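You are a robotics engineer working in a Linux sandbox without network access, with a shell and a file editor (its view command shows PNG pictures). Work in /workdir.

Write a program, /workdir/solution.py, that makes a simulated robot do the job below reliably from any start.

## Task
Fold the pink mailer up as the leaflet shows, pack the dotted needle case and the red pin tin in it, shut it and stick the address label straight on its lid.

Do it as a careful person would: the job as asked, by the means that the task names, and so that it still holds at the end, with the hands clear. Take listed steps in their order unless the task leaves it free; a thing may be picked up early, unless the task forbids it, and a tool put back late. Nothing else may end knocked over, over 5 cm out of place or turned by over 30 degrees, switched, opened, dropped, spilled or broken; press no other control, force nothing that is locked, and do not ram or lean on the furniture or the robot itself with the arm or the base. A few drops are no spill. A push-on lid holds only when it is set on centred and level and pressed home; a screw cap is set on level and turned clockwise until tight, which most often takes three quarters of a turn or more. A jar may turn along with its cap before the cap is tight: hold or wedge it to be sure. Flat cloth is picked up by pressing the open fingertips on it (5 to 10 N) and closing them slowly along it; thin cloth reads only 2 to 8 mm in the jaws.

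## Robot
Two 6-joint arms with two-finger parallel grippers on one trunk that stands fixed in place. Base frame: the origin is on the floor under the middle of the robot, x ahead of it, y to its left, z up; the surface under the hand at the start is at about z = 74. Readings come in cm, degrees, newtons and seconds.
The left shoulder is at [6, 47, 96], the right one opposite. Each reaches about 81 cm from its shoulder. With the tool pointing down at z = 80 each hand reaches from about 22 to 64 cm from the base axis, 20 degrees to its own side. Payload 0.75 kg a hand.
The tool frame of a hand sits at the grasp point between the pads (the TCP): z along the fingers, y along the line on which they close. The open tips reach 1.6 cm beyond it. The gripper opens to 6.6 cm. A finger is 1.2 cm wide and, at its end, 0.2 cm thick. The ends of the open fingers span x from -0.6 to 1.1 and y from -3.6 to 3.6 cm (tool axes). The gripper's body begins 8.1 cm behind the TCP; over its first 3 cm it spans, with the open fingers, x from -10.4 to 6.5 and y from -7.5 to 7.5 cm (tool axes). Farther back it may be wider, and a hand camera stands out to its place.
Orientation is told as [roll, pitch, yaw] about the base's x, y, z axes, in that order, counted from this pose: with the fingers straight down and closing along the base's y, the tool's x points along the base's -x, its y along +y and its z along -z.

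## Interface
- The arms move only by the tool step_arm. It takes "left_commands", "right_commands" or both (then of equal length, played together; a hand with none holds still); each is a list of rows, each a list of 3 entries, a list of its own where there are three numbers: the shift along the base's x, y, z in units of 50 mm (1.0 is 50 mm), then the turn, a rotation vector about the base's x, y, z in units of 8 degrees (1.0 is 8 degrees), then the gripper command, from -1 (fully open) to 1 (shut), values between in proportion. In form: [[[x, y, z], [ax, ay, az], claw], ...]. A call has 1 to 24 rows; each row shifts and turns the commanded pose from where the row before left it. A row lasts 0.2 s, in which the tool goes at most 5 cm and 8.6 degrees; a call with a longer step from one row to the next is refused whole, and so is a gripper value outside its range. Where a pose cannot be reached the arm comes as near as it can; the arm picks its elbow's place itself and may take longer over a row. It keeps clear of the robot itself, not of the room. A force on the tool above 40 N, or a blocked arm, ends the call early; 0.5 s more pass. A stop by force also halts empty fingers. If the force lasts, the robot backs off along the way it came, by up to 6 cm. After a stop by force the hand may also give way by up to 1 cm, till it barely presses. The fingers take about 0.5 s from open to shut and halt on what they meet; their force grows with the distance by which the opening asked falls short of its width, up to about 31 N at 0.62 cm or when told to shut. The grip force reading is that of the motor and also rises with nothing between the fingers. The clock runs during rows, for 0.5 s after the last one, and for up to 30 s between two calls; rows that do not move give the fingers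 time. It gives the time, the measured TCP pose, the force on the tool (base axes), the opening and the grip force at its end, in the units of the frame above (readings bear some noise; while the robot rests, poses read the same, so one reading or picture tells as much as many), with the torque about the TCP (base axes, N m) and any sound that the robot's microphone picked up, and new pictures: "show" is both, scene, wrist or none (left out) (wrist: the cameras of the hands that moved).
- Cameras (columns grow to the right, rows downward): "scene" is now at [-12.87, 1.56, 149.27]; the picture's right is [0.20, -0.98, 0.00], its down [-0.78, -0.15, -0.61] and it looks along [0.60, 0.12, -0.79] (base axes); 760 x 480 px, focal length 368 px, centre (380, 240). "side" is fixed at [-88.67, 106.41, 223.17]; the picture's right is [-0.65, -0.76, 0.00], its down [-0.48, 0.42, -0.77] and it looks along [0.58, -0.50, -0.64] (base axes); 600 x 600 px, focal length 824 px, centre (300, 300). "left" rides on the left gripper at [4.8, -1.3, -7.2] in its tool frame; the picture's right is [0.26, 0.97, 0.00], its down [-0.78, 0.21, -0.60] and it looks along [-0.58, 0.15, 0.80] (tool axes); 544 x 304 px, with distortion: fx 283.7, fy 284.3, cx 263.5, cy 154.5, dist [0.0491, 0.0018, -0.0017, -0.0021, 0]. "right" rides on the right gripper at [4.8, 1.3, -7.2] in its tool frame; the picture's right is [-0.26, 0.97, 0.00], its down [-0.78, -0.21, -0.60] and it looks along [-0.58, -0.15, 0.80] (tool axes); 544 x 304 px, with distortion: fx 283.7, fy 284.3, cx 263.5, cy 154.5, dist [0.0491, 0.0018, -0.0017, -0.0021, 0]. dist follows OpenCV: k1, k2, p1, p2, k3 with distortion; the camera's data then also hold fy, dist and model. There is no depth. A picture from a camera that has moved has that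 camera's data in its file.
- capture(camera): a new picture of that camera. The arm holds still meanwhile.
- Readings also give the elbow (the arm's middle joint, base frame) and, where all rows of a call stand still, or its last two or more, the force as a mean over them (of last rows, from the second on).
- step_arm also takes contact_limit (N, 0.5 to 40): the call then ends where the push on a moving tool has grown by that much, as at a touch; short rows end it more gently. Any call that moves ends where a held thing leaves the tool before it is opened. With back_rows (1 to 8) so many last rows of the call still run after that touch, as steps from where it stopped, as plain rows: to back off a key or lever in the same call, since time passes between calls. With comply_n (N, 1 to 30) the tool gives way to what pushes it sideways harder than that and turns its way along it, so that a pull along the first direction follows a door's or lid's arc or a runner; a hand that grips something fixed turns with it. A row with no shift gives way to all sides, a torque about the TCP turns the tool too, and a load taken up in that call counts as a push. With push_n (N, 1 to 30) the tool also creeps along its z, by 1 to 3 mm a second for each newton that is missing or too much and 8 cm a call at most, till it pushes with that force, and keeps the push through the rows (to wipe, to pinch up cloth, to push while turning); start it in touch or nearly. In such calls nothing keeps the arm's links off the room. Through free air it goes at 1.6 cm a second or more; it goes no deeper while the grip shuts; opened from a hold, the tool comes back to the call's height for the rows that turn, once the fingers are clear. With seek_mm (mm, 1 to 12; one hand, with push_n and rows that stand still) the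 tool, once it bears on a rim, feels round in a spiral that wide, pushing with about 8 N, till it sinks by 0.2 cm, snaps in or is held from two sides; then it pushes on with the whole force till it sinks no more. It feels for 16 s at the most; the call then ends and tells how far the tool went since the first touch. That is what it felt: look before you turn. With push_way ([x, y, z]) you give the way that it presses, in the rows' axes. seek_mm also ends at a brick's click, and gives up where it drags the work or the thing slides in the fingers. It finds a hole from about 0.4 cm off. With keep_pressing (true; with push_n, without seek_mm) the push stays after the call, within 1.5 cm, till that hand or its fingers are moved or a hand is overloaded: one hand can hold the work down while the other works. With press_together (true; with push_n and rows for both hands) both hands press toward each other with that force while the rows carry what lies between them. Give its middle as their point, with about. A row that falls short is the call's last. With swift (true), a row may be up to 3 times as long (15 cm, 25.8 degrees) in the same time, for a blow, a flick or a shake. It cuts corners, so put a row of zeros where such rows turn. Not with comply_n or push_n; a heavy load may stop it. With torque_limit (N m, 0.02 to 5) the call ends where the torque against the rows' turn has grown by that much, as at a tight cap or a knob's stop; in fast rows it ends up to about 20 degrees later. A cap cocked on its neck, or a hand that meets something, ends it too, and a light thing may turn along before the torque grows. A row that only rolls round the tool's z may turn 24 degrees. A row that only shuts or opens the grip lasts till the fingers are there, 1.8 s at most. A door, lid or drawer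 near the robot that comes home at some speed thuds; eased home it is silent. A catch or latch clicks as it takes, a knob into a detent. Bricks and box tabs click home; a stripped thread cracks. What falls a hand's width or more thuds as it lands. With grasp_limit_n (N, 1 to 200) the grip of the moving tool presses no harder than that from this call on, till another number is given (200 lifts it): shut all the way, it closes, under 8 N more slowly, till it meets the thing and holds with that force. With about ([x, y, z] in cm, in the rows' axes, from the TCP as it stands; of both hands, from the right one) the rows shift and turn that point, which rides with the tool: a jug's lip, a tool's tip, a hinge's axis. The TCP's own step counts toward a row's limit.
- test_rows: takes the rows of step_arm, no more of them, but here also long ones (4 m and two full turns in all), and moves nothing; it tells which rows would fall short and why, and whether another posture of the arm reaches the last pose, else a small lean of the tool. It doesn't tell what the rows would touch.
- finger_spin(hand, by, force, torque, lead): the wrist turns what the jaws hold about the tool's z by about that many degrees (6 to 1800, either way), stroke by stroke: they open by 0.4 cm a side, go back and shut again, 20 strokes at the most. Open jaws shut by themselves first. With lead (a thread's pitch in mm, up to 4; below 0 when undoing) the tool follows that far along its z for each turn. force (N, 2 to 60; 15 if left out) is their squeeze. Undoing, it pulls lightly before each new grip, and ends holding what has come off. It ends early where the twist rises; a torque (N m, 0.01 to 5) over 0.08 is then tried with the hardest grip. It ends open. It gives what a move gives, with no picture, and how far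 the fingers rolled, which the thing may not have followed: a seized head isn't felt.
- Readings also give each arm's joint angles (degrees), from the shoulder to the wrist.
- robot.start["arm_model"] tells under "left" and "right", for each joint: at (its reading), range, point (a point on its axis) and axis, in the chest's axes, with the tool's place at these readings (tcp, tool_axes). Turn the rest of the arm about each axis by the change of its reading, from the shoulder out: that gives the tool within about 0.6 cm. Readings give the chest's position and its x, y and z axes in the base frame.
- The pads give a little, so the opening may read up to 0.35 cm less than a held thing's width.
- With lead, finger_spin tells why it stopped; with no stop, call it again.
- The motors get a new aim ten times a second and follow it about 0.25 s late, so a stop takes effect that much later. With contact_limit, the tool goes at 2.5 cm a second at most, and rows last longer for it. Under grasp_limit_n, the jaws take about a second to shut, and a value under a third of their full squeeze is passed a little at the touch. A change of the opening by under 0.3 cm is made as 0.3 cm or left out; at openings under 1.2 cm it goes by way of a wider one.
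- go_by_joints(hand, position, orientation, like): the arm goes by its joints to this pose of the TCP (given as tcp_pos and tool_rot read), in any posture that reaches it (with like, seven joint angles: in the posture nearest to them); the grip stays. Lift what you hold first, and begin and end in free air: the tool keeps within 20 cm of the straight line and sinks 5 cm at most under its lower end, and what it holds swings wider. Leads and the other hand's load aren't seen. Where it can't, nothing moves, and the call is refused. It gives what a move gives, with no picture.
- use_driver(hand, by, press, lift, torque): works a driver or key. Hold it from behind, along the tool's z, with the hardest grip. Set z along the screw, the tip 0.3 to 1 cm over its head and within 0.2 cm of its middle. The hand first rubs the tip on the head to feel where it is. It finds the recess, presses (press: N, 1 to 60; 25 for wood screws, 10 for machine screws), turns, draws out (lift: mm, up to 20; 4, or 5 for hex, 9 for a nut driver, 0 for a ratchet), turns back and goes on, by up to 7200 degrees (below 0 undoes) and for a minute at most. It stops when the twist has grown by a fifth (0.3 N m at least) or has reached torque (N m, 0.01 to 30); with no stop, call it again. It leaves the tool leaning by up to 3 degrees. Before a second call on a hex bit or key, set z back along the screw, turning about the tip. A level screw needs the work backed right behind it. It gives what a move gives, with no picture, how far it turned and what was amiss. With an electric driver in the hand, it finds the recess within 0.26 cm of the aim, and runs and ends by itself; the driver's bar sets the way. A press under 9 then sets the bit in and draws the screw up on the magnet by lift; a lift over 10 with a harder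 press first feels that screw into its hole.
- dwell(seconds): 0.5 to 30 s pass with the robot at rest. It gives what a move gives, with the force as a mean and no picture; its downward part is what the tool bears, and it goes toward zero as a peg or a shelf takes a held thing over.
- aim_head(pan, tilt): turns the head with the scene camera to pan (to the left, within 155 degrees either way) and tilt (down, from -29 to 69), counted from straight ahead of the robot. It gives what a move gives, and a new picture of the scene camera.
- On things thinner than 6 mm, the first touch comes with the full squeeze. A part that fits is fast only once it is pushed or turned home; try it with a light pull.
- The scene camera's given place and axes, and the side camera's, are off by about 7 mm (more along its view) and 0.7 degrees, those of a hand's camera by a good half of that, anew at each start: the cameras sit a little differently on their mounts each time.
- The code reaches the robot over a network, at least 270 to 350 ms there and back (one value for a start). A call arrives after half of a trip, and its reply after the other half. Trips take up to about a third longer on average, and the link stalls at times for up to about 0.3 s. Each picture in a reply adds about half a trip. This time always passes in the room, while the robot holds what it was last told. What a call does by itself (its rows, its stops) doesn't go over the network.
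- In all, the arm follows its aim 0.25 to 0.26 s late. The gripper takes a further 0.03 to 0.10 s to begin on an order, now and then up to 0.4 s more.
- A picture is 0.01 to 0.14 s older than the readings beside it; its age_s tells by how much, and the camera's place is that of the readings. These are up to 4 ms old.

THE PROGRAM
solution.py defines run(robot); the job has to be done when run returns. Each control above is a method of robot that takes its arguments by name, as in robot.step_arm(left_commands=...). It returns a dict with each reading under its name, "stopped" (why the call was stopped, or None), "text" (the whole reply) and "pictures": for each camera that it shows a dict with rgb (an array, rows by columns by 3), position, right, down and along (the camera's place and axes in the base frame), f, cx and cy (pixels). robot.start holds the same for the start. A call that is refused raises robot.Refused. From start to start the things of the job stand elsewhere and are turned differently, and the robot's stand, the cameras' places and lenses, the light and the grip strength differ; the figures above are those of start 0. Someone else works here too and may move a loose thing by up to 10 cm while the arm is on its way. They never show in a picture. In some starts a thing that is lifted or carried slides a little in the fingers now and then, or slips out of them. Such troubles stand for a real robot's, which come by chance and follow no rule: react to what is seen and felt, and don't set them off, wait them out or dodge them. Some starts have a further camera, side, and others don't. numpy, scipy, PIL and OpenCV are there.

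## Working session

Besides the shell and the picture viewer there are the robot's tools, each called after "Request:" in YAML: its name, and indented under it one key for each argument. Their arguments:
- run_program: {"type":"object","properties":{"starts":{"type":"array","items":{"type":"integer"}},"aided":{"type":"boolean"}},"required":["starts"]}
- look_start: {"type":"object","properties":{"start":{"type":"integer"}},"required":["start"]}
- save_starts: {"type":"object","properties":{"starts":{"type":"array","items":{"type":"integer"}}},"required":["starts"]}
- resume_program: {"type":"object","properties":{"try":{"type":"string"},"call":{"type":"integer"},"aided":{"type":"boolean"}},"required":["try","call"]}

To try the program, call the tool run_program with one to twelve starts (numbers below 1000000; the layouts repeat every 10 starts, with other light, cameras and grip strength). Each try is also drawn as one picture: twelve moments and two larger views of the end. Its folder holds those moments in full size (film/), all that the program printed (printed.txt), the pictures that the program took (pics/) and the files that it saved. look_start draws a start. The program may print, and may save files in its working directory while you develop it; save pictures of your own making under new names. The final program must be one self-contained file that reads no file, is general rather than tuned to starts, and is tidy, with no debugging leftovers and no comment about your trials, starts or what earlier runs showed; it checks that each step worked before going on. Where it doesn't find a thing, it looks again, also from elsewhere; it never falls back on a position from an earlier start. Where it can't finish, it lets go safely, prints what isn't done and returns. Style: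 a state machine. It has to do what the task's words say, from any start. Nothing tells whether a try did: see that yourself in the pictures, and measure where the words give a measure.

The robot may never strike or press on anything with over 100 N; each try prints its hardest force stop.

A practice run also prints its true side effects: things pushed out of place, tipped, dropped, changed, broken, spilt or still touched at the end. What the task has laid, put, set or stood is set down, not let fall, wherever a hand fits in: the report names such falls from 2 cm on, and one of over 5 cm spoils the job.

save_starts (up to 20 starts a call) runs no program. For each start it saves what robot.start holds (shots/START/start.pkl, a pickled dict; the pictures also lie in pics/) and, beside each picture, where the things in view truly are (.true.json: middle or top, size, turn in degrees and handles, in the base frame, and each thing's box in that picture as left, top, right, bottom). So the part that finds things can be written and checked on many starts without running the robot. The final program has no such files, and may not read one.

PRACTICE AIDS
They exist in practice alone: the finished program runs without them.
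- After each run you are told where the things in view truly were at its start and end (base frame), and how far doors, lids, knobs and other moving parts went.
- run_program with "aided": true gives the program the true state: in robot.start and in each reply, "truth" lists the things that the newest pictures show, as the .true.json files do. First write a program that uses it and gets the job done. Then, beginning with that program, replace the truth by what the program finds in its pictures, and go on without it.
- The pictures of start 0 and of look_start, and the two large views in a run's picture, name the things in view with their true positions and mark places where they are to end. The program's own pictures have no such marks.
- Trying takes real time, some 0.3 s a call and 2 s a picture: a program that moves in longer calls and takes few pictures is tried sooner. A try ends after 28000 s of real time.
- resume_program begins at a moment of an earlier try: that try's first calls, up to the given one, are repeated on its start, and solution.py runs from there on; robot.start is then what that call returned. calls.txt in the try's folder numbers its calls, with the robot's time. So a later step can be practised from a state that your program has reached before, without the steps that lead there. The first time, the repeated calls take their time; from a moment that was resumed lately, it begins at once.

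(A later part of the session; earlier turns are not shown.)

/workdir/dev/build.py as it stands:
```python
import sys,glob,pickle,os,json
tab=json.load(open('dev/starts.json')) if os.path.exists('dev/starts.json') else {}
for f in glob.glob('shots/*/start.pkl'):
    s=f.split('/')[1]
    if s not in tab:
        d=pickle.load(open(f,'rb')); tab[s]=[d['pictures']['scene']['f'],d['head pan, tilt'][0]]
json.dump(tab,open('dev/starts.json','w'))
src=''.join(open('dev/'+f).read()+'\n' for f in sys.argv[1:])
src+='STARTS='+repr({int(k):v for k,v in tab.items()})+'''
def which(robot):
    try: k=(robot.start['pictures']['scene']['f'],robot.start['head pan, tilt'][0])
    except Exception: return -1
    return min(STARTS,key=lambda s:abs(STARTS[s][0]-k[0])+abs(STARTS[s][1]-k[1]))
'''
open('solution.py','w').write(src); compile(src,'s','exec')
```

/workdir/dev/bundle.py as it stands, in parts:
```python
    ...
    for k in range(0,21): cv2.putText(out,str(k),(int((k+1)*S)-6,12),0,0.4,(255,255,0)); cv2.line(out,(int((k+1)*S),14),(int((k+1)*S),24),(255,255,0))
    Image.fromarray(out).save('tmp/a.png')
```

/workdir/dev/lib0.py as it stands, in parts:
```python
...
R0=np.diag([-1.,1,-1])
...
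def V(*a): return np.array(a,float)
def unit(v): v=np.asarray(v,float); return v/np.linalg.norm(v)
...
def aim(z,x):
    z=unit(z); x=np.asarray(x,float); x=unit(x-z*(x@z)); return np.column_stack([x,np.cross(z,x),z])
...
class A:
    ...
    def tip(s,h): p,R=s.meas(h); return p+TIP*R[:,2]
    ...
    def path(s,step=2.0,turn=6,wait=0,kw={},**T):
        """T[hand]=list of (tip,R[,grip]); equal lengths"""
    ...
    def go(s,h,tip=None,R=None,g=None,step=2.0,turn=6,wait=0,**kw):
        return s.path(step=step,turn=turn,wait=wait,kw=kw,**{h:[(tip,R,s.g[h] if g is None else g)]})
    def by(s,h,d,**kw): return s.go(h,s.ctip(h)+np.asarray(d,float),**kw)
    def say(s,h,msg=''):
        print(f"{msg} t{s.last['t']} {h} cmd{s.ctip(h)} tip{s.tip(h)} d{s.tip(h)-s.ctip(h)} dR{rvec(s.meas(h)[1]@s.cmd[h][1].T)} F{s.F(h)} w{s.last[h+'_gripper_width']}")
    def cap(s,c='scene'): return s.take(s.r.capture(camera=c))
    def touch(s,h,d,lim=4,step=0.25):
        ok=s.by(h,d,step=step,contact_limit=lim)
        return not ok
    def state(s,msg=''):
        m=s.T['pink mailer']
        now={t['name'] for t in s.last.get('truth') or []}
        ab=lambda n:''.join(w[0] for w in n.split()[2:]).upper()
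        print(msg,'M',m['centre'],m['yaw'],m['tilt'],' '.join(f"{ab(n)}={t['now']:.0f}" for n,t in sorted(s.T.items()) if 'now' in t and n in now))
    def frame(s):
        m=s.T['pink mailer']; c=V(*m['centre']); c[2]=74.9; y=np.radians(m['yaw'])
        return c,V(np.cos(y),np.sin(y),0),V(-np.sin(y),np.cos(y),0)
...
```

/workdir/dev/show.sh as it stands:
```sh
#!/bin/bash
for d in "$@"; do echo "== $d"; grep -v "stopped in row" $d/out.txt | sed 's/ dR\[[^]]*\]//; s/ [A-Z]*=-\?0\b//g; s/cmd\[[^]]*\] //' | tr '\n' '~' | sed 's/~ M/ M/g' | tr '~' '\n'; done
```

Request:
run_program:
  starts: [9,19,29,39]
  aided: true

```text
start 9: the program ran to its end; ended at 35 s after 16 calls; force stops 0; side effects: order box is still touched; picture: runs/008_start9/film.png
truly, at the start (base frame, cm): pink mailer middle [40.2, 1.2, 75.0], turned -92.0 degrees; dotted needle case middle [63.4, 25.4, 75.7], turned -116.0 degrees; pink mailer inside top [40.6, 1.2, 75.2], turned -92.0 degrees; red pin tin middle [31.4, 24.9, 75.7], turned -109.0 degrees; address label middle [46.9, -28.0, 82.4], turned -92.0 degrees; pink mailer right front ear middle [32.2, -8.8, 75.0], turned to -0.0 degrees (shut 90.0, open 0.0); pink mailer right outer wall middle [39.9, -9.8, 75.0], turned to 0.0 degrees (shut 90.0, open 0.0); pink mailer right wall top middle [39.8, -12.9, 75.0], turned to -0.0 degrees (shut 90.0, open 0.0); pink mailer right inner wall middle [39.7, -15.9, 75.0], turned to -0.0 degrees (shut 90.0, open 0.0); pink mailer front wall middle [32.3, 1.5, 75.0], turned to 0.0 degrees (shut 90.0, open 0.0); pink mailer right back ear middle [47.7, -9.2, 75.0], turned to 0.0 degrees (shut 90.0, open 0.0); pink mailer back wall middle [48.1, 1.0, 75.0], turned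 to -0.0 degrees (shut 90.0, open 0.0); black project board middle [47.2, 1.0, 74.4], turned -92.0 degrees; pink mailer left front ear middle [32.7, 11.7, 75.0], turned to -0.0 degrees (shut 90.0, open 0.0); pink mailer left inner wall middle [40.7, 18.4, 75.0], turned to -0.0 degrees (shut 90.0, open 0.0); pink mailer right lid wing middle [55.6, -8.4, 75.0], turned to 0.0 degrees (shut 90.0, open 0.0)
truly, at the end (base frame, cm): pink mailer middle [40.3, 1.1, 75.0], turned -92.0 degrees; dotted needle case middle [63.4, 25.4, 75.7], turned -116.0 degrees; pink mailer inside top [40.7, 1.1, 75.2], turned -92.0 degrees; red pin tin middle [31.4, 24.9, 75.7], turned -109.0 degrees; address label middle [46.9, -28.0, 82.4], turned -92.0 degrees; pink mailer front wall middle [32.4, 1.4, 75.0], turned to 0.0 degrees (shut 90.0, open 0.0); pink mailer left outer wall middle [40.6, 12.2, 75.0], turned to 0.0 degrees (shut 90.0, open 0.0); pink mailer right front ear middle [32.2, -8.8, 75.0], turned to 0.0 degrees (shut 90.0, open 0.0); pink mailer left wall top middle [40.7, 15.3, 75.0], turned to -0.0 degrees (shut 90.0, open 0.0); pink mailer left front ear middle [32.8, 11.6, 75.0], turned to 0.0 degrees (shut 90.0, open 0.0); black project board middle [47.2, 1.0, 74.4], turned -92.0 degrees; pink mailer left back ear middle [48.4, 11.1, 75.0], turned to 0.0 degrees (shut 90.0, open 0.0); pink mailer back wall middle [48.2, 0.9, 75.0], turned to 0.0 degrees (shut 90.0, open 0.0); pink mailer right outer wall middle [39.9, -10.0, 75.0], turned to 0.0 degrees (shut 90.0, open 0.0); pink mailer left inner wall middle [40.8, 18.3, 75.0], turned to -0.0 degrees (shut 90.0, open 0.0); pink mailer right wall top middle [39.8, -13.0, 75.0], turned to -0.0 degrees (shut 90.0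, open 0.0)
truly, parts that move: pink mailer right front ear turns from 90 (shut) to 0 (open) degrees: -0 at the start, -0 to -0 on the way, 0 at the end; pink mailer right outer wall turns from 90 (shut) to 0 (open) degrees: 0 at the start, 0 to 0 on the way, 0 at the end; pink mailer right wall top turns from 90 (shut) to 0 (open) degrees: -0 at the start, -0 to -0 on the way, -0 at the end; pink mailer right inner wall turns from 90 (shut) to 0 (open) degrees: -0 at the start, -0 to -0 on the way, -0 at the end; pink mailer front wall turns from 90 (shut) to 0 (open) degrees: 0 at the start, 0 to 0 on the way, 0 at the end; pink mailer right back ear turns from 90 (shut) to 0 (open) degrees: 0 at the start, 0 to 0 on the way, 0 at the end; pink mailer back wall turns from 90 (shut) to 0 (open) degrees: -0 at the start, -0 to -0 on the way, 0 at the end; pink mailer left front ear turns from 90 (shut) to 0 (open) degrees: -0 at the start, -0 to -0 on the way, 0 at the end

start 19: the program ran to its end; ended at 33 s after 16 calls; force stops 0; side effects: order box is still touched; picture: runs/008_start19/film.png
truly, at the start (base frame, cm): pink mailer middle [40.2, 1.2, 75.0], turned -92.0 degrees; dotted needle case middle [63.4, 25.4, 75.7], turned -116.0 degrees; pink mailer inside top [40.6, 1.2, 75.2], turned -92.0 degrees; red pin tin middle [31.4, 24.9, 75.7], turned -109.0 degrees; address label middle [46.9, -28.0, 82.4], turned -92.0 degrees; pink mailer right front ear middle [32.2, -8.8, 75.0], turned to -0.0 degrees (shut 90.0, open 0.0); pink mailer right wall top middle [39.8, -12.9, 75.0], turned to -0.0 degrees (shut 90.0, open 0.0); pink mailer right inner wall middle [39.7, -15.9, 75.0], turned to -0.0 degrees (shut 90.0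, open 0.0); pink mailer right outer wall middle [39.9, -9.8, 75.0], turned to 0.0 degrees (shut 90.0, open 0.0); pink mailer front wall middle [32.3, 1.5, 75.0], turned to 0.0 degrees (shut 90.0, open 0.0); pink mailer right back ear middle [47.7, -9.2, 75.0], turned to 0.0 degrees (shut 90.0, open 0.0); pink mailer left front ear middle [32.7, 11.7, 75.0], turned to -0.0 degrees (shut 90.0, open 0.0); label feeder middle [51.5, -28.1, 78.6], turned -92.0 degrees; pink mailer left inner wall middle [40.7, 18.4, 75.0], turned to -0.0 degrees (shut 90.0, open 0.0); pink mailer left wall top middle [40.6, 15.4, 75.0], turned to -0.0 degrees (shut 90.0, open 0.0); pink mailer back wall middle [48.1, 1.0, 75.0], turned to -0.0 degrees (shut 90.0, open 0.0)
truly, at the end (base frame, cm): pink mailer middle [40.4, 1.1, 75.0], turned -91.0 degrees; dotted needle case middle [63.4, 25.4, 75.7], turned -116.0 degrees; pink mailer inside top [40.8, 1.1, 75.2], turned -91.0 degrees; red pin tin middle [31.4, 24.9, 75.7], turned -109.0 degrees; address label middle [46.9, -28.0, 82.4], turned -92.0 degrees; pink mailer front wall middle [32.5, 1.3, 75.0], turned to 0.0 degrees (shut 90.0, open 0.0); pink mailer left outer wall middle [40.6, 12.2, 75.0], turned to 0.1 degrees (shut 90.0, open 0.0); pink mailer right front ear middle [32.4, -8.9, 75.0], turned to 0.0 degrees (shut 90.0, open 0.0); pink mailer left wall top middle [40.7, 15.3, 75.0], turned to -0.0 degrees (shut 90.0, open 0.0); pink mailer left front ear middle [32.9, 11.5, 75.0], turned to 0.0 degrees (shut 90.0, open 0.0); black project board middle [47.2, 1.0, 74.4], turned -92.0 degrees; pink mailer left back ear middle [48.4, 11.1, 75.0], turned to 0.1 degrees (shut 90.0, open 0.0); pink mailer back wall middle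 [48.3, 0.9, 75.0], turned to 0.0 degrees (shut 90.0, open 0.0); pink mailer right outer wall middle [40.1, -10.0, 75.0], turned to 0.1 degrees (shut 90.0, open 0.0); pink mailer left inner wall middle [40.8, 18.3, 75.0], turned to -0.0 degrees (shut 90.0, open 0.0); pink mailer right wall top middle [40.0, -13.1, 75.0], turned to -0.0 degrees (shut 90.0, open 0.0)
truly, parts that move: pink mailer right front ear turns from 90 (shut) to 0 (open) degrees: -0 at the start, -0 to -0 on the way, 0 at the end; pink mailer right wall top turns from 90 (shut) to 0 (open) degrees: -0 at the start, -0 to -0 on the way, -0 at the end; pink mailer right inner wall turns from 90 (shut) to 0 (open) degrees: -0 at the start, -0 to -0 on the way, -0 at the end; pink mailer right outer wall turns from 90 (shut) to 0 (open) degrees: 0 at the start, 0 to 0.1 on the way, 0.1 at the end; pink mailer front wall turns from 90 (shut) to 0 (open) degrees: 0 at the start, 0 to 0 on the way, 0 at the end; pink mailer right back ear turns from 90 (shut) to 0 (open) degrees: 0 at the start, 0 to 0 on the way, 0 at the end; pink mailer left front ear turns from 90 (shut) to 0 (open) degrees: -0 at the start, -0 to -0 on the way, 0 at the end; pink mailer left inner wall turns from 90 (shut) to 0 (open) degrees: -0 at the start, -0 to -0 on the way, -0 at the end

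start 29: the program ran to its end; ended at 31 s after 20 calls; force stops 0; side effects: order box is still touched; picture: runs/008_start29/film.png
truly, at the start (base frame, cm): pink mailer middle [40.2, 1.2, 75.0], turned -92.0 degrees; dotted needle case middle [63.4, 25.4, 75.7], turned -116.0 degrees; pink mailer inside top [40.6, 1.2, 75.2], turned -92.0 degrees; red pin tin middle [31.4, 24.9, 75.7], turned -109.0 degrees; address label middle [46.9, -28.0, 82.4], turned -92.0 degrees; pink mailer right front ear middle [32.2, -8.8, 75.0], turned to -0.0 degrees (shut 90.0, open 0.0); pink mailer right wall top middle [39.8, -12.9, 75.0], turned to -0.0 degrees (shut 90.0, open 0.0); pink mailer right outer wall middle [39.9, -9.8, 75.0], turned to 0.0 degrees (shut 90.0, open 0.0); pink mailer right inner wall middle [39.7, -15.9, 75.0], turned to -0.0 degrees (shut 90.0, open 0.0); pink mailer left front ear middle [32.7, 11.7, 75.0], turned to -0.0 degrees (shut 90.0, open 0.0); pink mailer front wall middle [32.3, 1.5, 75.0], turned to 0.0 degrees (shut 90.0, open 0.0); pink mailer right back ear middle [47.7, -9.2, 75.0], turned to 0.0 degrees (shut 90.0, open 0.0); pink mailer left wall top middle [40.6, 15.4, 75.0], turned to -0.0 degrees (shut 90.0, open 0.0); pink mailer left inner wall middle [40.7, 18.4, 75.0], turned to -0.0 degrees (shut 90.0, open 0.0); pink mailer left outer wall middle [40.5, 12.3, 75.0], turned to 0.0 degrees (shut 90.0, open 0.0); pink mailer back wall middle [48.1, 1.0, 75.0], turned to -0.0 degrees (shut 90.0, open 0.0)
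truly, at the end (base frame, cm): pink mailer middle [40.6, 1.1, 75.0], turned -90.0 degrees; dotted needle case middle [63.4, 25.4, 75.7], turned -116.0 degrees; pink mailer inside top [41.0, 1.1, 75.2], turned -90.0 degrees; red pin tin middle [31.4, 24.9, 75.7], turned -109.0 degrees; address label middle [46.9, -28.0, 82.4], turned -92.0 degrees; pink mailer left outer wall middle [40.6, 12.2, 75.0], turned to 0.0 degrees (shut 90.0, open 0.0); pink mailer right front ear middle [32.7, -9.1, 75.1], turned to 0.1 degrees (shut 90.0, open 0.0); pink mailer front wall middle [32.7, 1.2, 75.1], turned to 0.4 degrees (shut 90.0, open 0.0); pink mailer left wall top middle [40.6, 15.3, 75.0], turned to -0.0 degrees (shut 90.0, open 0.0); pink mailer left front ear middle [32.9, 11.4, 75.1], turned to 0.0 degrees (shut 90.0, open 0.0); black project board middle [47.2, 1.0, 74.4], turned -92.0 degrees; pink mailer left back ear middle [48.4, 11.3, 75.0], turned to 0.0 degrees (shut 90.0, open 0.0); pink mailer right outer wall middle [40.5, -10.0, 75.0], turned to 0.2 degrees (shut 90.0, open 0.0); pink mailer back wall middle [48.5, 1.1, 75.0], turned to 0.0 degrees (shut 90.0, open 0.0); pink mailer right wall top middle [40.5, -13.1, 75.1], turned to -0.0 degrees (shut 90.0, open 0.0); pink mailer left inner wall middle [40.7, 18.3, 75.0], turned to -0.0 degrees (shut 90.0, open 0.0)
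truly, parts that move: pink mailer right front ear turns from 90 (shut) to 0 (open) degrees: -0 at the start, -0 to 0.1 on the way, 0.1 at the end; pink mailer right wall top turns from 90 (shut) to 0 (open) degrees: -0 at the start, -0 to -0 on the way, -0 at the end; pink mailer right outer wall turns from 90 (shut) to 0 (open) degrees: 0 at the start, 0 to 0.2 on the way, 0.2 at the end; pink mailer right inner wall turns from 90 (shut) to 0 (open) degrees: -0 at the start, -0 to -0 on the way, -0 at the end; pink mailer left front ear turns from 90 (shut) to 0 (open) degrees: -0 at the start, -0 to -0 on the way, 0 at the end; pink mailer front wall turns from 90 (shut) to 0 (open) degrees: 0 at the start, 0 to 0.4 on the way, 0.4 at the end; pink mailer right back ear turns from 90 (shut) to 0 (open) degrees: 0 at the start, 0 to 0 on the way, 0 at the end; pink mailer left wall top turns from 90 (shut) to 0 (open) degrees: -0 at the start, -0 to -0 on the way, -0 at the end

start 39: the program ran to its end; ended at 31 s after 20 calls; force stops 0; side effects: none; picture: runs/008_start39/film.png
truly, at the start (base frame, cm): pink mailer middle [40.2, 1.3, 75.0], turned -92.0 degrees; dotted needle case middle [63.4, 25.4, 75.7], turned -116.0 degrees; pink mailer inside top [40.6, 1.3, 75.2], turned -92.0 degrees; red pin tin middle [31.4, 24.9, 75.7], turned -109.0 degrees; address label middle [46.9, -27.9, 82.4], turned -92.0 degrees; pink mailer right front ear middle [32.2, -8.7, 75.0], turned to -0.0 degrees (shut 90.0, open 0.0); pink mailer right outer wall middle [39.9, -9.8, 75.0], turned to 0.0 degrees (shut 90.0, open 0.0); pink mailer right wall top middle [39.8, -12.9, 75.0], turned to -0.0 degrees (shut 90.0, open 0.0); pink mailer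 right inner wall middle [39.7, -15.9, 75.0], turned to -0.0 degrees (shut 90.0, open 0.0); pink mailer front wall middle [32.3, 1.5, 75.0], turned to 0.0 degrees (shut 90.0, open 0.0); pink mailer right back ear middle [47.7, -9.2, 75.0], turned to 0.0 degrees (shut 90.0, open 0.0); pink mailer left front ear middle [32.7, 11.7, 75.0], turned to -0.0 degrees (shut 90.0, open 0.0); pink mailer back wall middle [48.1, 1.0, 75.0], turned to -0.0 degrees (shut 90.0, open 0.0); pink mailer left wall top middle [40.6, 15.4, 75.0], turned to -0.0 degrees (shut 90.0, open 0.0); black project board middle [47.2, 1.1, 74.4], turned -92.0 degrees; pink mailer left outer wall middle [40.5, 12.4, 75.0], turned to 0.0 degrees (shut 90.0, open 0.0)
truly, at the end (base frame, cm): pink mailer middle [40.2, 1.3, 75.0], turned -92.0 degrees; dotted needle case middle [63.4, 25.4, 75.7], turned -116.0 degrees; pink mailer inside top [40.6, 1.3, 75.2], turned -92.0 degrees; red pin tin middle [31.4, 24.9, 75.7], turned -109.0 degrees; address label middle [46.9, -27.9, 82.4], turned -92.0 degrees; pink mailer left outer wall middle [40.5, 12.4, 75.0], turned to 0.0 degrees (shut 90.0, open 0.0); pink mailer left wall top middle [40.6, 15.4, 75.0], turned to -0.0 degrees (shut 90.0, open 0.0); pink mailer left front ear middle [32.7, 11.7, 75.0], turned to -0.0 degrees (shut 90.0, open 0.0); pink mailer left back ear middle [48.3, 11.3, 75.0], turned to 0.0 degrees (shut 90.0, open 0.0); pink mailer front wall middle [32.3, 1.5, 75.0], turned to 0.0 degrees (shut 90.0, open 0.0); black project board middle [47.2, 1.1, 74.4], turned -92.0 degrees; pink mailer back wall middle [48.1, 1.0, 75.0], turned to -0.0 degrees (shut 90.0, open 0.0); pink mailer left inner wall middle [40.7, 18.4,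 75.0], turned to -0.0 degrees (shut 90.0, open 0.0); pink mailer right front ear middle [32.2, -8.7, 75.0], turned to -0.0 degrees (shut 90.0, open 0.0); pink mailer right outer wall middle [39.9, -9.8, 75.0], turned to 0.0 degrees (shut 90.0, open 0.0); pink mailer left lid wing middle [56.2, 10.0, 75.0], turned to 0.0 degrees (shut 90.0, open 0.0)
truly, parts that move: pink mailer right front ear turns from 90 (shut) to 0 (open) degrees: -0 at the start, -0 to -0 on the way, -0 at the end; pink mailer right outer wall turns from 90 (shut) to 0 (open) degrees: 0 at the start, 0 to 0 on the way, 0 at the end; pink mailer right wall top turns from 90 (shut) to 0 (open) degrees: -0 at the start, -0 to -0 on the way, -0 at the end; pink mailer right inner wall turns from 90 (shut) to 0 (open) degrees: -0 at the start, -0 to -0 on the way, -0 at the end; pink mailer front wall turns from 90 (shut) to 0 (open) degrees: 0 at the start, 0 to 0 on the way, 0 at the end; pink mailer right back ear turns from 90 (shut) to 0 (open) degrees: 0 at the start, 0 to 0 on the way, 0 at the end; pink mailer left front ear turns from 90 (shut) to 0 (open) degrees: -0 at the start, -0 to -0 on the way, -0 at the end; pink mailer back wall turns from 90 (shut) to 0 (open) degrees: -0 at the start, -0 to -0 on the way, -0 at the end
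```

```bash
cd /workdir; for d in runs/007_start{9,19,29,39}; do grep -v "stopped in row" $d/out.txt | sed 's/ dR\[[^]]*\]//; s/ [A-Z]*=-\?0\b//g; s/cmd\[[^]]*\] //' | tr '\n' '~' | sed 's/~ M/ M/g' | tr '~' '\n'; done
```

```text
grep: runs/007_start9/out.txt: No such file or directory
grep: runs/007_start19/out.txt: No such file or directory
grep: runs/007_start29/out.txt: No such file or directory
grep: runs/007_start39/out.txt: No such file or directory
```

```bash
cd /workdir; cat > dev/show.sh <<'EOF'
#!/bin/bash
for d in "$@"; do echo "== $d"; grep -v "stopped in row" $d/out.txt | sed 's/ dR\[[^]]*\]//; s/ [A-Z]*=-\?0\b//g; s/cmd\[[^]]*\] //' | tr '\n' '~' | sed 's/~ M/ M/g' | tr '~' '\n'; done
EOF
chmod +x dev/show.sh; dev/show.sh runs/008_start{9,19,29,39} | cut -c1-150
```

```text
== runs/008_start9
variant 0
 t7.6 left tip[41.14  6.23 76.09] d[ 0.14 -0.12  1.28] F[-5.3  6.2 12.7] w0.0
 t11.0 right tip[31.76 -2.38 75.26] d[0.05 0.13 1.29] F[0.  0.5 1.2] w6.61
A [28.52 -2.26 74.69]
pre t12.3 right tip[31.8  -2.39 74.77] d[0.08 0.12 1.5 ] F[-1.7 -2.4  9.3] w6.61 M [40.2, 1.2, 75.0] -92.0 0
shut t18.9 right tip[31.24 -2.26 74.62] d[-0.47  0.25  1.34] F[-4.2 -4.5 12. ] w5.15 M [40.2, 1.2, 75.0] -92.0 0
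0 t20.6 right tip[31.23 -2.27 74.63] d[-0.48  0.24  0.75] F[-3.1 -0.9  2.4] w5.13 M [40.2, 1.2, 75.0] -92.0 0
1 t22.8 right tip[30.98 -2.36 74.68] d[-0.79  0.15  0.21] F[-0.9  1.   0.1] w4.61 M [40.2, 1.2, 75.0] -92.0 0
2 t25.0 right tip[30.65 -2.44 74.79] d[-1.21  0.08 -0.28] F[-3.9  1.3 -0.3] w3.96 M [40.2, 1.2, 75.0] -92.0 0
3 t27.4 right tip[30.2  -2.45 74.93] d[-1.81  0.07 -0.75] F[-4.9 -0.4 -1.8] w3.02 M [40.3, 1.2, 75.0] -92.0 0
4 t30.3 right tip[32.01 -3.08 75.95] d[-0.21 -0.55 -0.32] F[ 0.1  0.6 -1.8] w0.0 M [40.3, 1.2, 75.0] -92.0 0
5 t31.9 right tip[32.04 -3.09 76.24] d[-0.42 -0.56 -0.64] F[-0.4 -0.5 -1.9] w0.0 M [40.3, 1.2, 75.0] -92.0 0
6 t33.6 right tip[32.27 -3.13 76.84] d[-0.49 -0.58 -0.64] F[ 0.1  0.1 -2.4] w0.0 M [40.3, 1.1, 75.0] -92.0 0
real 106.02801823616028
== runs/008_start19
variant 1
 t7.5 left tip[41.07  6.26 76.08] d[ 0.16 -0.14  1.26] F[-5.9  7.9 15.2] w0.0
 t10.7 right tip[31.84 -2.5  74.94] d[0.13 0.   0.97] F[-0.5 -0.7  0.7] w6.6
A [28.59 -2.39 74.37]
pre t12.0 right tip[31.89 -2.43 74.77] d[0.18 0.08 1.5 ] F[-2.9 -4.9 12.4] w6.6 M [40.2, 1.2, 75.0] -92.0 0
shut t18.5 right tip[31.21 -2.31 74.6 ] d[-0.51  0.2   1.32] F[-7.  -8.5 14.7] w5.07 M [40.2, 1.2, 75.0] -92.0 0
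0 t20.2 right tip[31.21 -2.31 74.6 ] d[-0.51  0.2   0.72] F[-3.1 -4.8  9. ] w5.05 M [40.3, 1.2, 75.0] -92.0 0
1 t22.4 right tip[31.16 -2.33 74.62] d[-0.61  0.18  0.14] F[-0.7  1.8  1.2] w4.98 M [40.3, 1.2, 75.0] -92.0 0
2 t24.2 right tip[30.8  -2.42 74.78] d[-1.06  0.09 -0.29] F[-3.8  1.2 -2.2] w4.22 M [40.3, 1.2, 75.0] -92.0 0
3 t26.5 right tip[30.39 -2.49 74.89] d[-1.62  0.03 -0.79] F[-3.4  0.2 -2.9] w3.42 M [40.3, 1.1, 75.0] -92.0 0
4 t28.6 right tip[31.92 -3.29 75.65] d[-0.29 -0.77 -0.63] F[ 0.7  0.8 -1.6] w1.65 M [40.4, 1.1, 75.0] -91.0 0
5 t30.3 right tip[32.11 -3.2  76.06] d[-0.35 -0.66 -0.82] F[ 0.6 -0.2 -1.2] w0.0 M [40.4, 1.1, 75.0] -91.0 0
6 t31.9 right tip[32.34 -3.22 76.68] d[-0.42 -0.67 -0.8 ] F[ 0.1  0.4 -2.1] w0.0 M [40.4, 1.1, 75.0] -91.0 0
real 102.83305335044861
== runs/008_start29
variant 2
 t7.5 left tip[41.    6.34 76.09] d[ 0.05 -0.07  1.29] F[-6.1  7.7 14. ] w0.0
 t10.7 right tip[31.86 -2.56 75.09] d[ 0.14 -0.05  1.12] F[-0.1 -0.2  1.4] w6.6
A [28.61 -2.45 74.52]
pre t11.9 right tip[31.86 -2.55 74.78] d[ 0.14 -0.04  1.21] F[-1.5 -3.1  6.5] w6.6 M [40.2, 1.2, 75.0] -92.0 0
0 t13.3 right tip[31.86 -2.52 74.78] d[-0.35  0.28  1.21] F[-2.3 -1.4  8.1] w6.6 M [40.2, 1.2, 75.0] -92.0 0
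1 t14.8 right tip[31.86 -2.49 74.78] d[-0.83  0.59  1.21] F[-3.4 -1.   9. ] w6.6 M [40.2, 1.2, 75.0] -92.0 0
2 t16.2 right tip[31.86 -2.48 74.78] d[-1.33  0.88  1.21] F[-4.8 -1.   8.8] w6.6 M [40.3, 1.2, 75.0] -92.0 0
3 t17.6 right tip[31.86 -2.46 74.77] d[-1.81  1.18  1.2 ] F[-4.8  1.9  7.1] w6.6 M [40.3, 1.2, 75.0] -92.0 0
0 t19.6 right tip[31.96 -2.53 74.74] d[-1.72  1.11  0.56] F[-3.5  5.6 -1.1] w6.6 M [40.3, 1.2, 75.0] -92.0 0
1 t21.2 right tip[31.94 -2.84 74.73] d[-1.79  0.81 -0.04] F[-3.4  5.6 -1.3] w6.6 M [40.3, 1.2, 75.0] -92.0 0
2 t22.8 right tip[31.94 -3.1  74.76] d[-1.88  0.56 -0.61] F[-3.6  5.4 -3.6] w6.6 M [40.3, 1.2, 75.0] -92.0 0
3 t24.9 right tip[31.92 -3.39 75.  ] d[-2.05  0.27 -0.98] F[-3.5  4.1 -5.7] w6.6 M [40.3, 1.1, 75.0] -92.0 0
4 t26.5 right tip[31.9  -3.6  75.38] d[-2.27  0.07 -1.19] F[-5.6  0.8 -3.5] w6.6 M [40.3, 1.1, 75.0] -92.0 0
5 t28.1 right tip[33.95 -4.41 76.42] d[-0.48 -0.74 -0.76] F[-0.3 -0.6 -1.9] w6.6 M [40.6, 1.1, 75.0] -90.0 0
6 t29.8 right tip[34.23 -4.35 77.05] d[-0.5  -0.67 -0.73] F[ 0.5  0.1 -1.3] w6.6 M [40.6, 1.1, 75.0] -90.0 0
real 94.5711317062378
== runs/008_start39
variant 3
   ! right hand out of reach, approached as far as the arm can: row 15 (row 15: joint 6 at its end (1 is at the shoulder); short by 0.9 cm and 4.0 deg
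 t8.2 left tip[40.55  6.96 80.25] d[ 0.23 -0.28  0.3 ] F[ 0.6 -0.3  0.6] w0.0
   ! right hand out of reach, approached as far as the arm can: row 8 (row 8: joint 6 at its end (1 is at the shoulder); short by 0.5 cm and 1.0 degre
 t10.7 right tip[31.36 -3.63 85.37] d[0. 0. 0.] F[-1.  -1.4 -0.2] w6.6
A [28.65 -3.54 83.48]
pre t11.9 right tip[31.38 -3.52 85.  ] d[0.02 0.11 0.03] F[-0.1 -2.4  0.6] w6.6 M [40.2, 1.3, 75.0] -92.0 0
0 t13.4 right tip[31.93 -3.61 85.03] d[0.08 0.31 0.06] F[0.8 1.3 1.5] w6.6 M [40.2, 1.3, 75.0] -92.0 0
1 t14.8 right tip[32.38 -3.98 84.84] d[ 0.04  0.22 -0.13] F[0.7 1.9 0.8] w6.6 M [40.2, 1.3, 75.0] -92.0 0
2 t16.3 right tip[32.9  -4.27 84.83] d[ 0.07  0.23 -0.14] F[ 0.   0.8 -0.9] w6.6 M [40.2, 1.3, 75.0] -92.0 0
3 t17.7 right tip[33.37 -4.38 84.82] d[ 0.05  0.4  -0.15] F[0.6 1.9 0.2] w6.6 M [40.2, 1.3, 75.0] -92.0 0
0 t19.7 right tip[33.29 -4.62 84.71] d[-0.03  0.15 -0.86] F[ 1.2  1.3 -1.1] w6.6 M [40.2, 1.3, 75.0] -92.0 0
1 t21.3 right tip[33.31 -4.8  85.12] d[-0.06 -0.02 -1.05] F[ 1.8  2.  -2. ] w6.6 M [40.2, 1.3, 75.0] -92.0 0
2 t23.0 right tip[33.24 -4.98 85.36] d[-0.23 -0.2  -1.41] F[ 0.9  0.2 -1.9] w6.6 M [40.2, 1.3, 75.0] -92.0 0
3 t25.2 right tip[33.36 -4.91 85.91] d[-0.26 -0.12 -1.46] F[ 0.1  0.1 -1.2] w6.6 M [40.2, 1.3, 75.0] -92.0 0
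4 t26.8 right tip[33.6  -4.86 86.56] d[-0.22 -0.06 -1.41] F[ 0.1 -0.6 -2.3] w6.6 M [40.2, 1.3, 75.0] -92.0 0
5 t28.5 right tip[33.78 -4.84 87.12] d[-0.29 -0.03 -1.45] F[-0.3  0.5 -2.2] w6.6 M [40.2, 1.3, 75.0] -92.0 0
6 t30.1 right tip[34.11 -4.82 87.77] d[-0.26 -0.   -1.4 ] F[-0.7 -0.7 -2.5] w6.6 M [40.2, 1.3, 75.0] -92.0 0
real 54.726579427719116
```

```bash
cd /workdir; cat > dev/mont.py <<'EOF'
import sys,glob,os
from PIL import Image, ImageDraw
# usage: mont.py cols gamma [crop=l,t,r,b] [scale=s] files...
cols=int(sys.argv[1]); g=float(sys.argv[2]); crop=None; sc=1; fs=[]
for a in sys.argv[3:]:
    if a.startswith('crop='): crop=tuple(map(int,a[5:].split(',')))
    elif a.startswith('scale='): sc=float(a[6:])
    else: fs.append((a,crop,sc))
ims=[]
for f,crop,sc in fs:
    im=Image.open(f).convert('RGB')
    if crop: im=im.crop(crop)
    if 'left' in f or 'right' in f: im=im.rotate(180)
    im=im.resize((int(im.width*sc),int(im.height*sc)),Image.LANCZOS).point(lambda v:int(255*(v/255)**g))
    ImageDraw.Draw(im).text((2,2),f.replace('runs/','').replace('pics/','').replace('.png',''),fill='yellow'); ims.append(im)
w=max(i.width for i in ims);h=max(i.height for i in ims)
W=Image.new('RGB',(w*cols,h*((len(ims)+cols-1)//cols)))
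for i,im in enumerate(ims): W.paste(im,(w*(i%cols),h*(i//cols)))
W.save('tmp/a.png'); print(W.size)
EOF
python3 dev/mont.py 3 0.6 $(ls runs/008_start{9,19,29}/pics/*right.png | grep -v 000_)
```

```text
(1632, 912)
```

View /workdir/tmp/a.png

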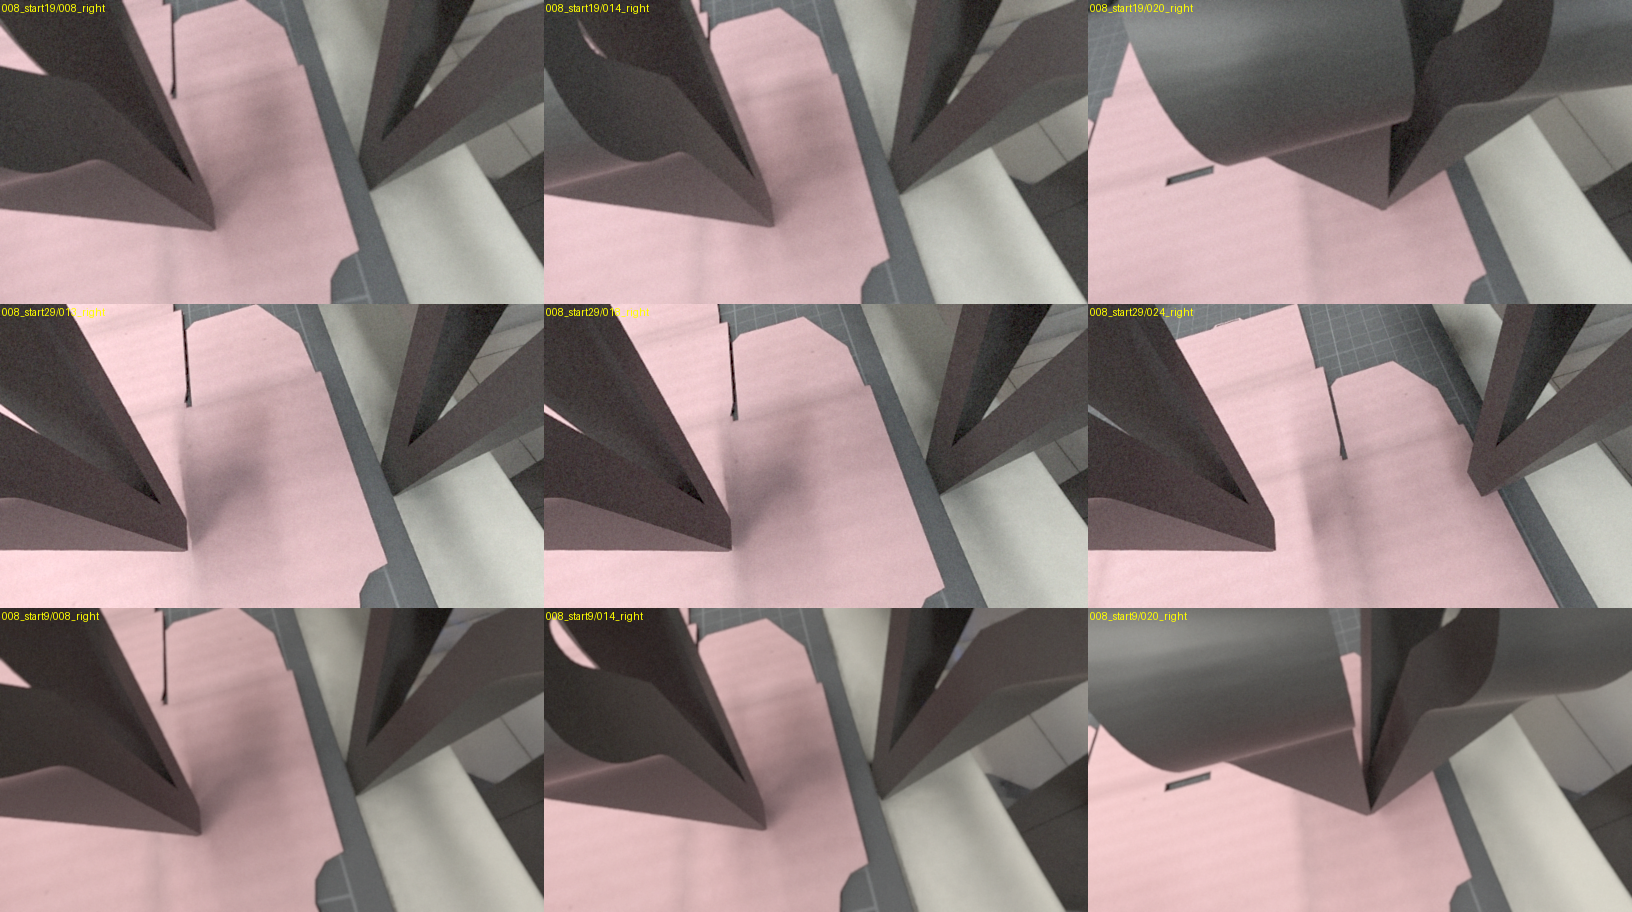

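```bash
cd /workdir; cat > dev/e6.py <<'EOF'
def main(a):
    var=which(a.r)//10; print('variant',var)
    c,u,v=a.frame()
    Rl=aim(unit(-Z+u*np.tan(np.radians(35))),-v)
    hold=c-2*u
    a.path(left=[(hold+8*Z,Rl,1),(hold+2*Z,Rl)],right=[(V(32,-25,95),R0,-1)]*2,step=3)
    a.touch('left',-4*Z); a.by('left',-1.0*Z,wait=1); a.say('left')
    a.by('left',V(3,4,0),step=0.5); a.say('left'); a.state()
    a.by('left',-0.4*Z); a.say('left'); a.state()
    c,u,v=a.frame()
    if var<2: n=v; e=c+5*u-11.7*v; z=unit(-Z+v*np.tan(np.radians(12))-u*np.tan(np.radians(10))); Rr=aim(z,-u)
    else:
        n=-u; e=c+20.8*u-2.5*v; Rr=aim(unit(-Z+n*np.tan(np.radians(12 if var==2 else 40))),-v)
    y=Rr[:,1]*np.sign(Rr[:,1]@n); off=3.3*y if var<3 else 0*y
    a.path(right=[(e+off+12*Z,Rr,-1 if var<3 else 1),(e+off+1.5*Z,Rr)],step=3)
    a.touch('right',-4*Z); a.say('right'); print('A',a.tip('right')-off)
    def st(m=''): a.say('right',m); a.state()
    if var in (0,2):
        a.by('right',-0.5*Z,wait=1); st('pre')
        a.go('right',None,None,g=1,wait=3,grasp_limit_n=6,show='wrist'); st('shut')
    else:
        a.by('right',-0.4*Z,wait=1); st('pre')
        for k in range(3):
            a.by('right',0.8*n,step=0.25); st(k)
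        a.cap('right')
    for k in range(7):
        a.by('right',0.7*Z+0.05*k*n,step=0.2); st(k)
        if k in(2,6): a.cap('right')
    a.cap()
EOF
python3 dev/build.py lib0.py e6.py
```

```text
(no output)
```

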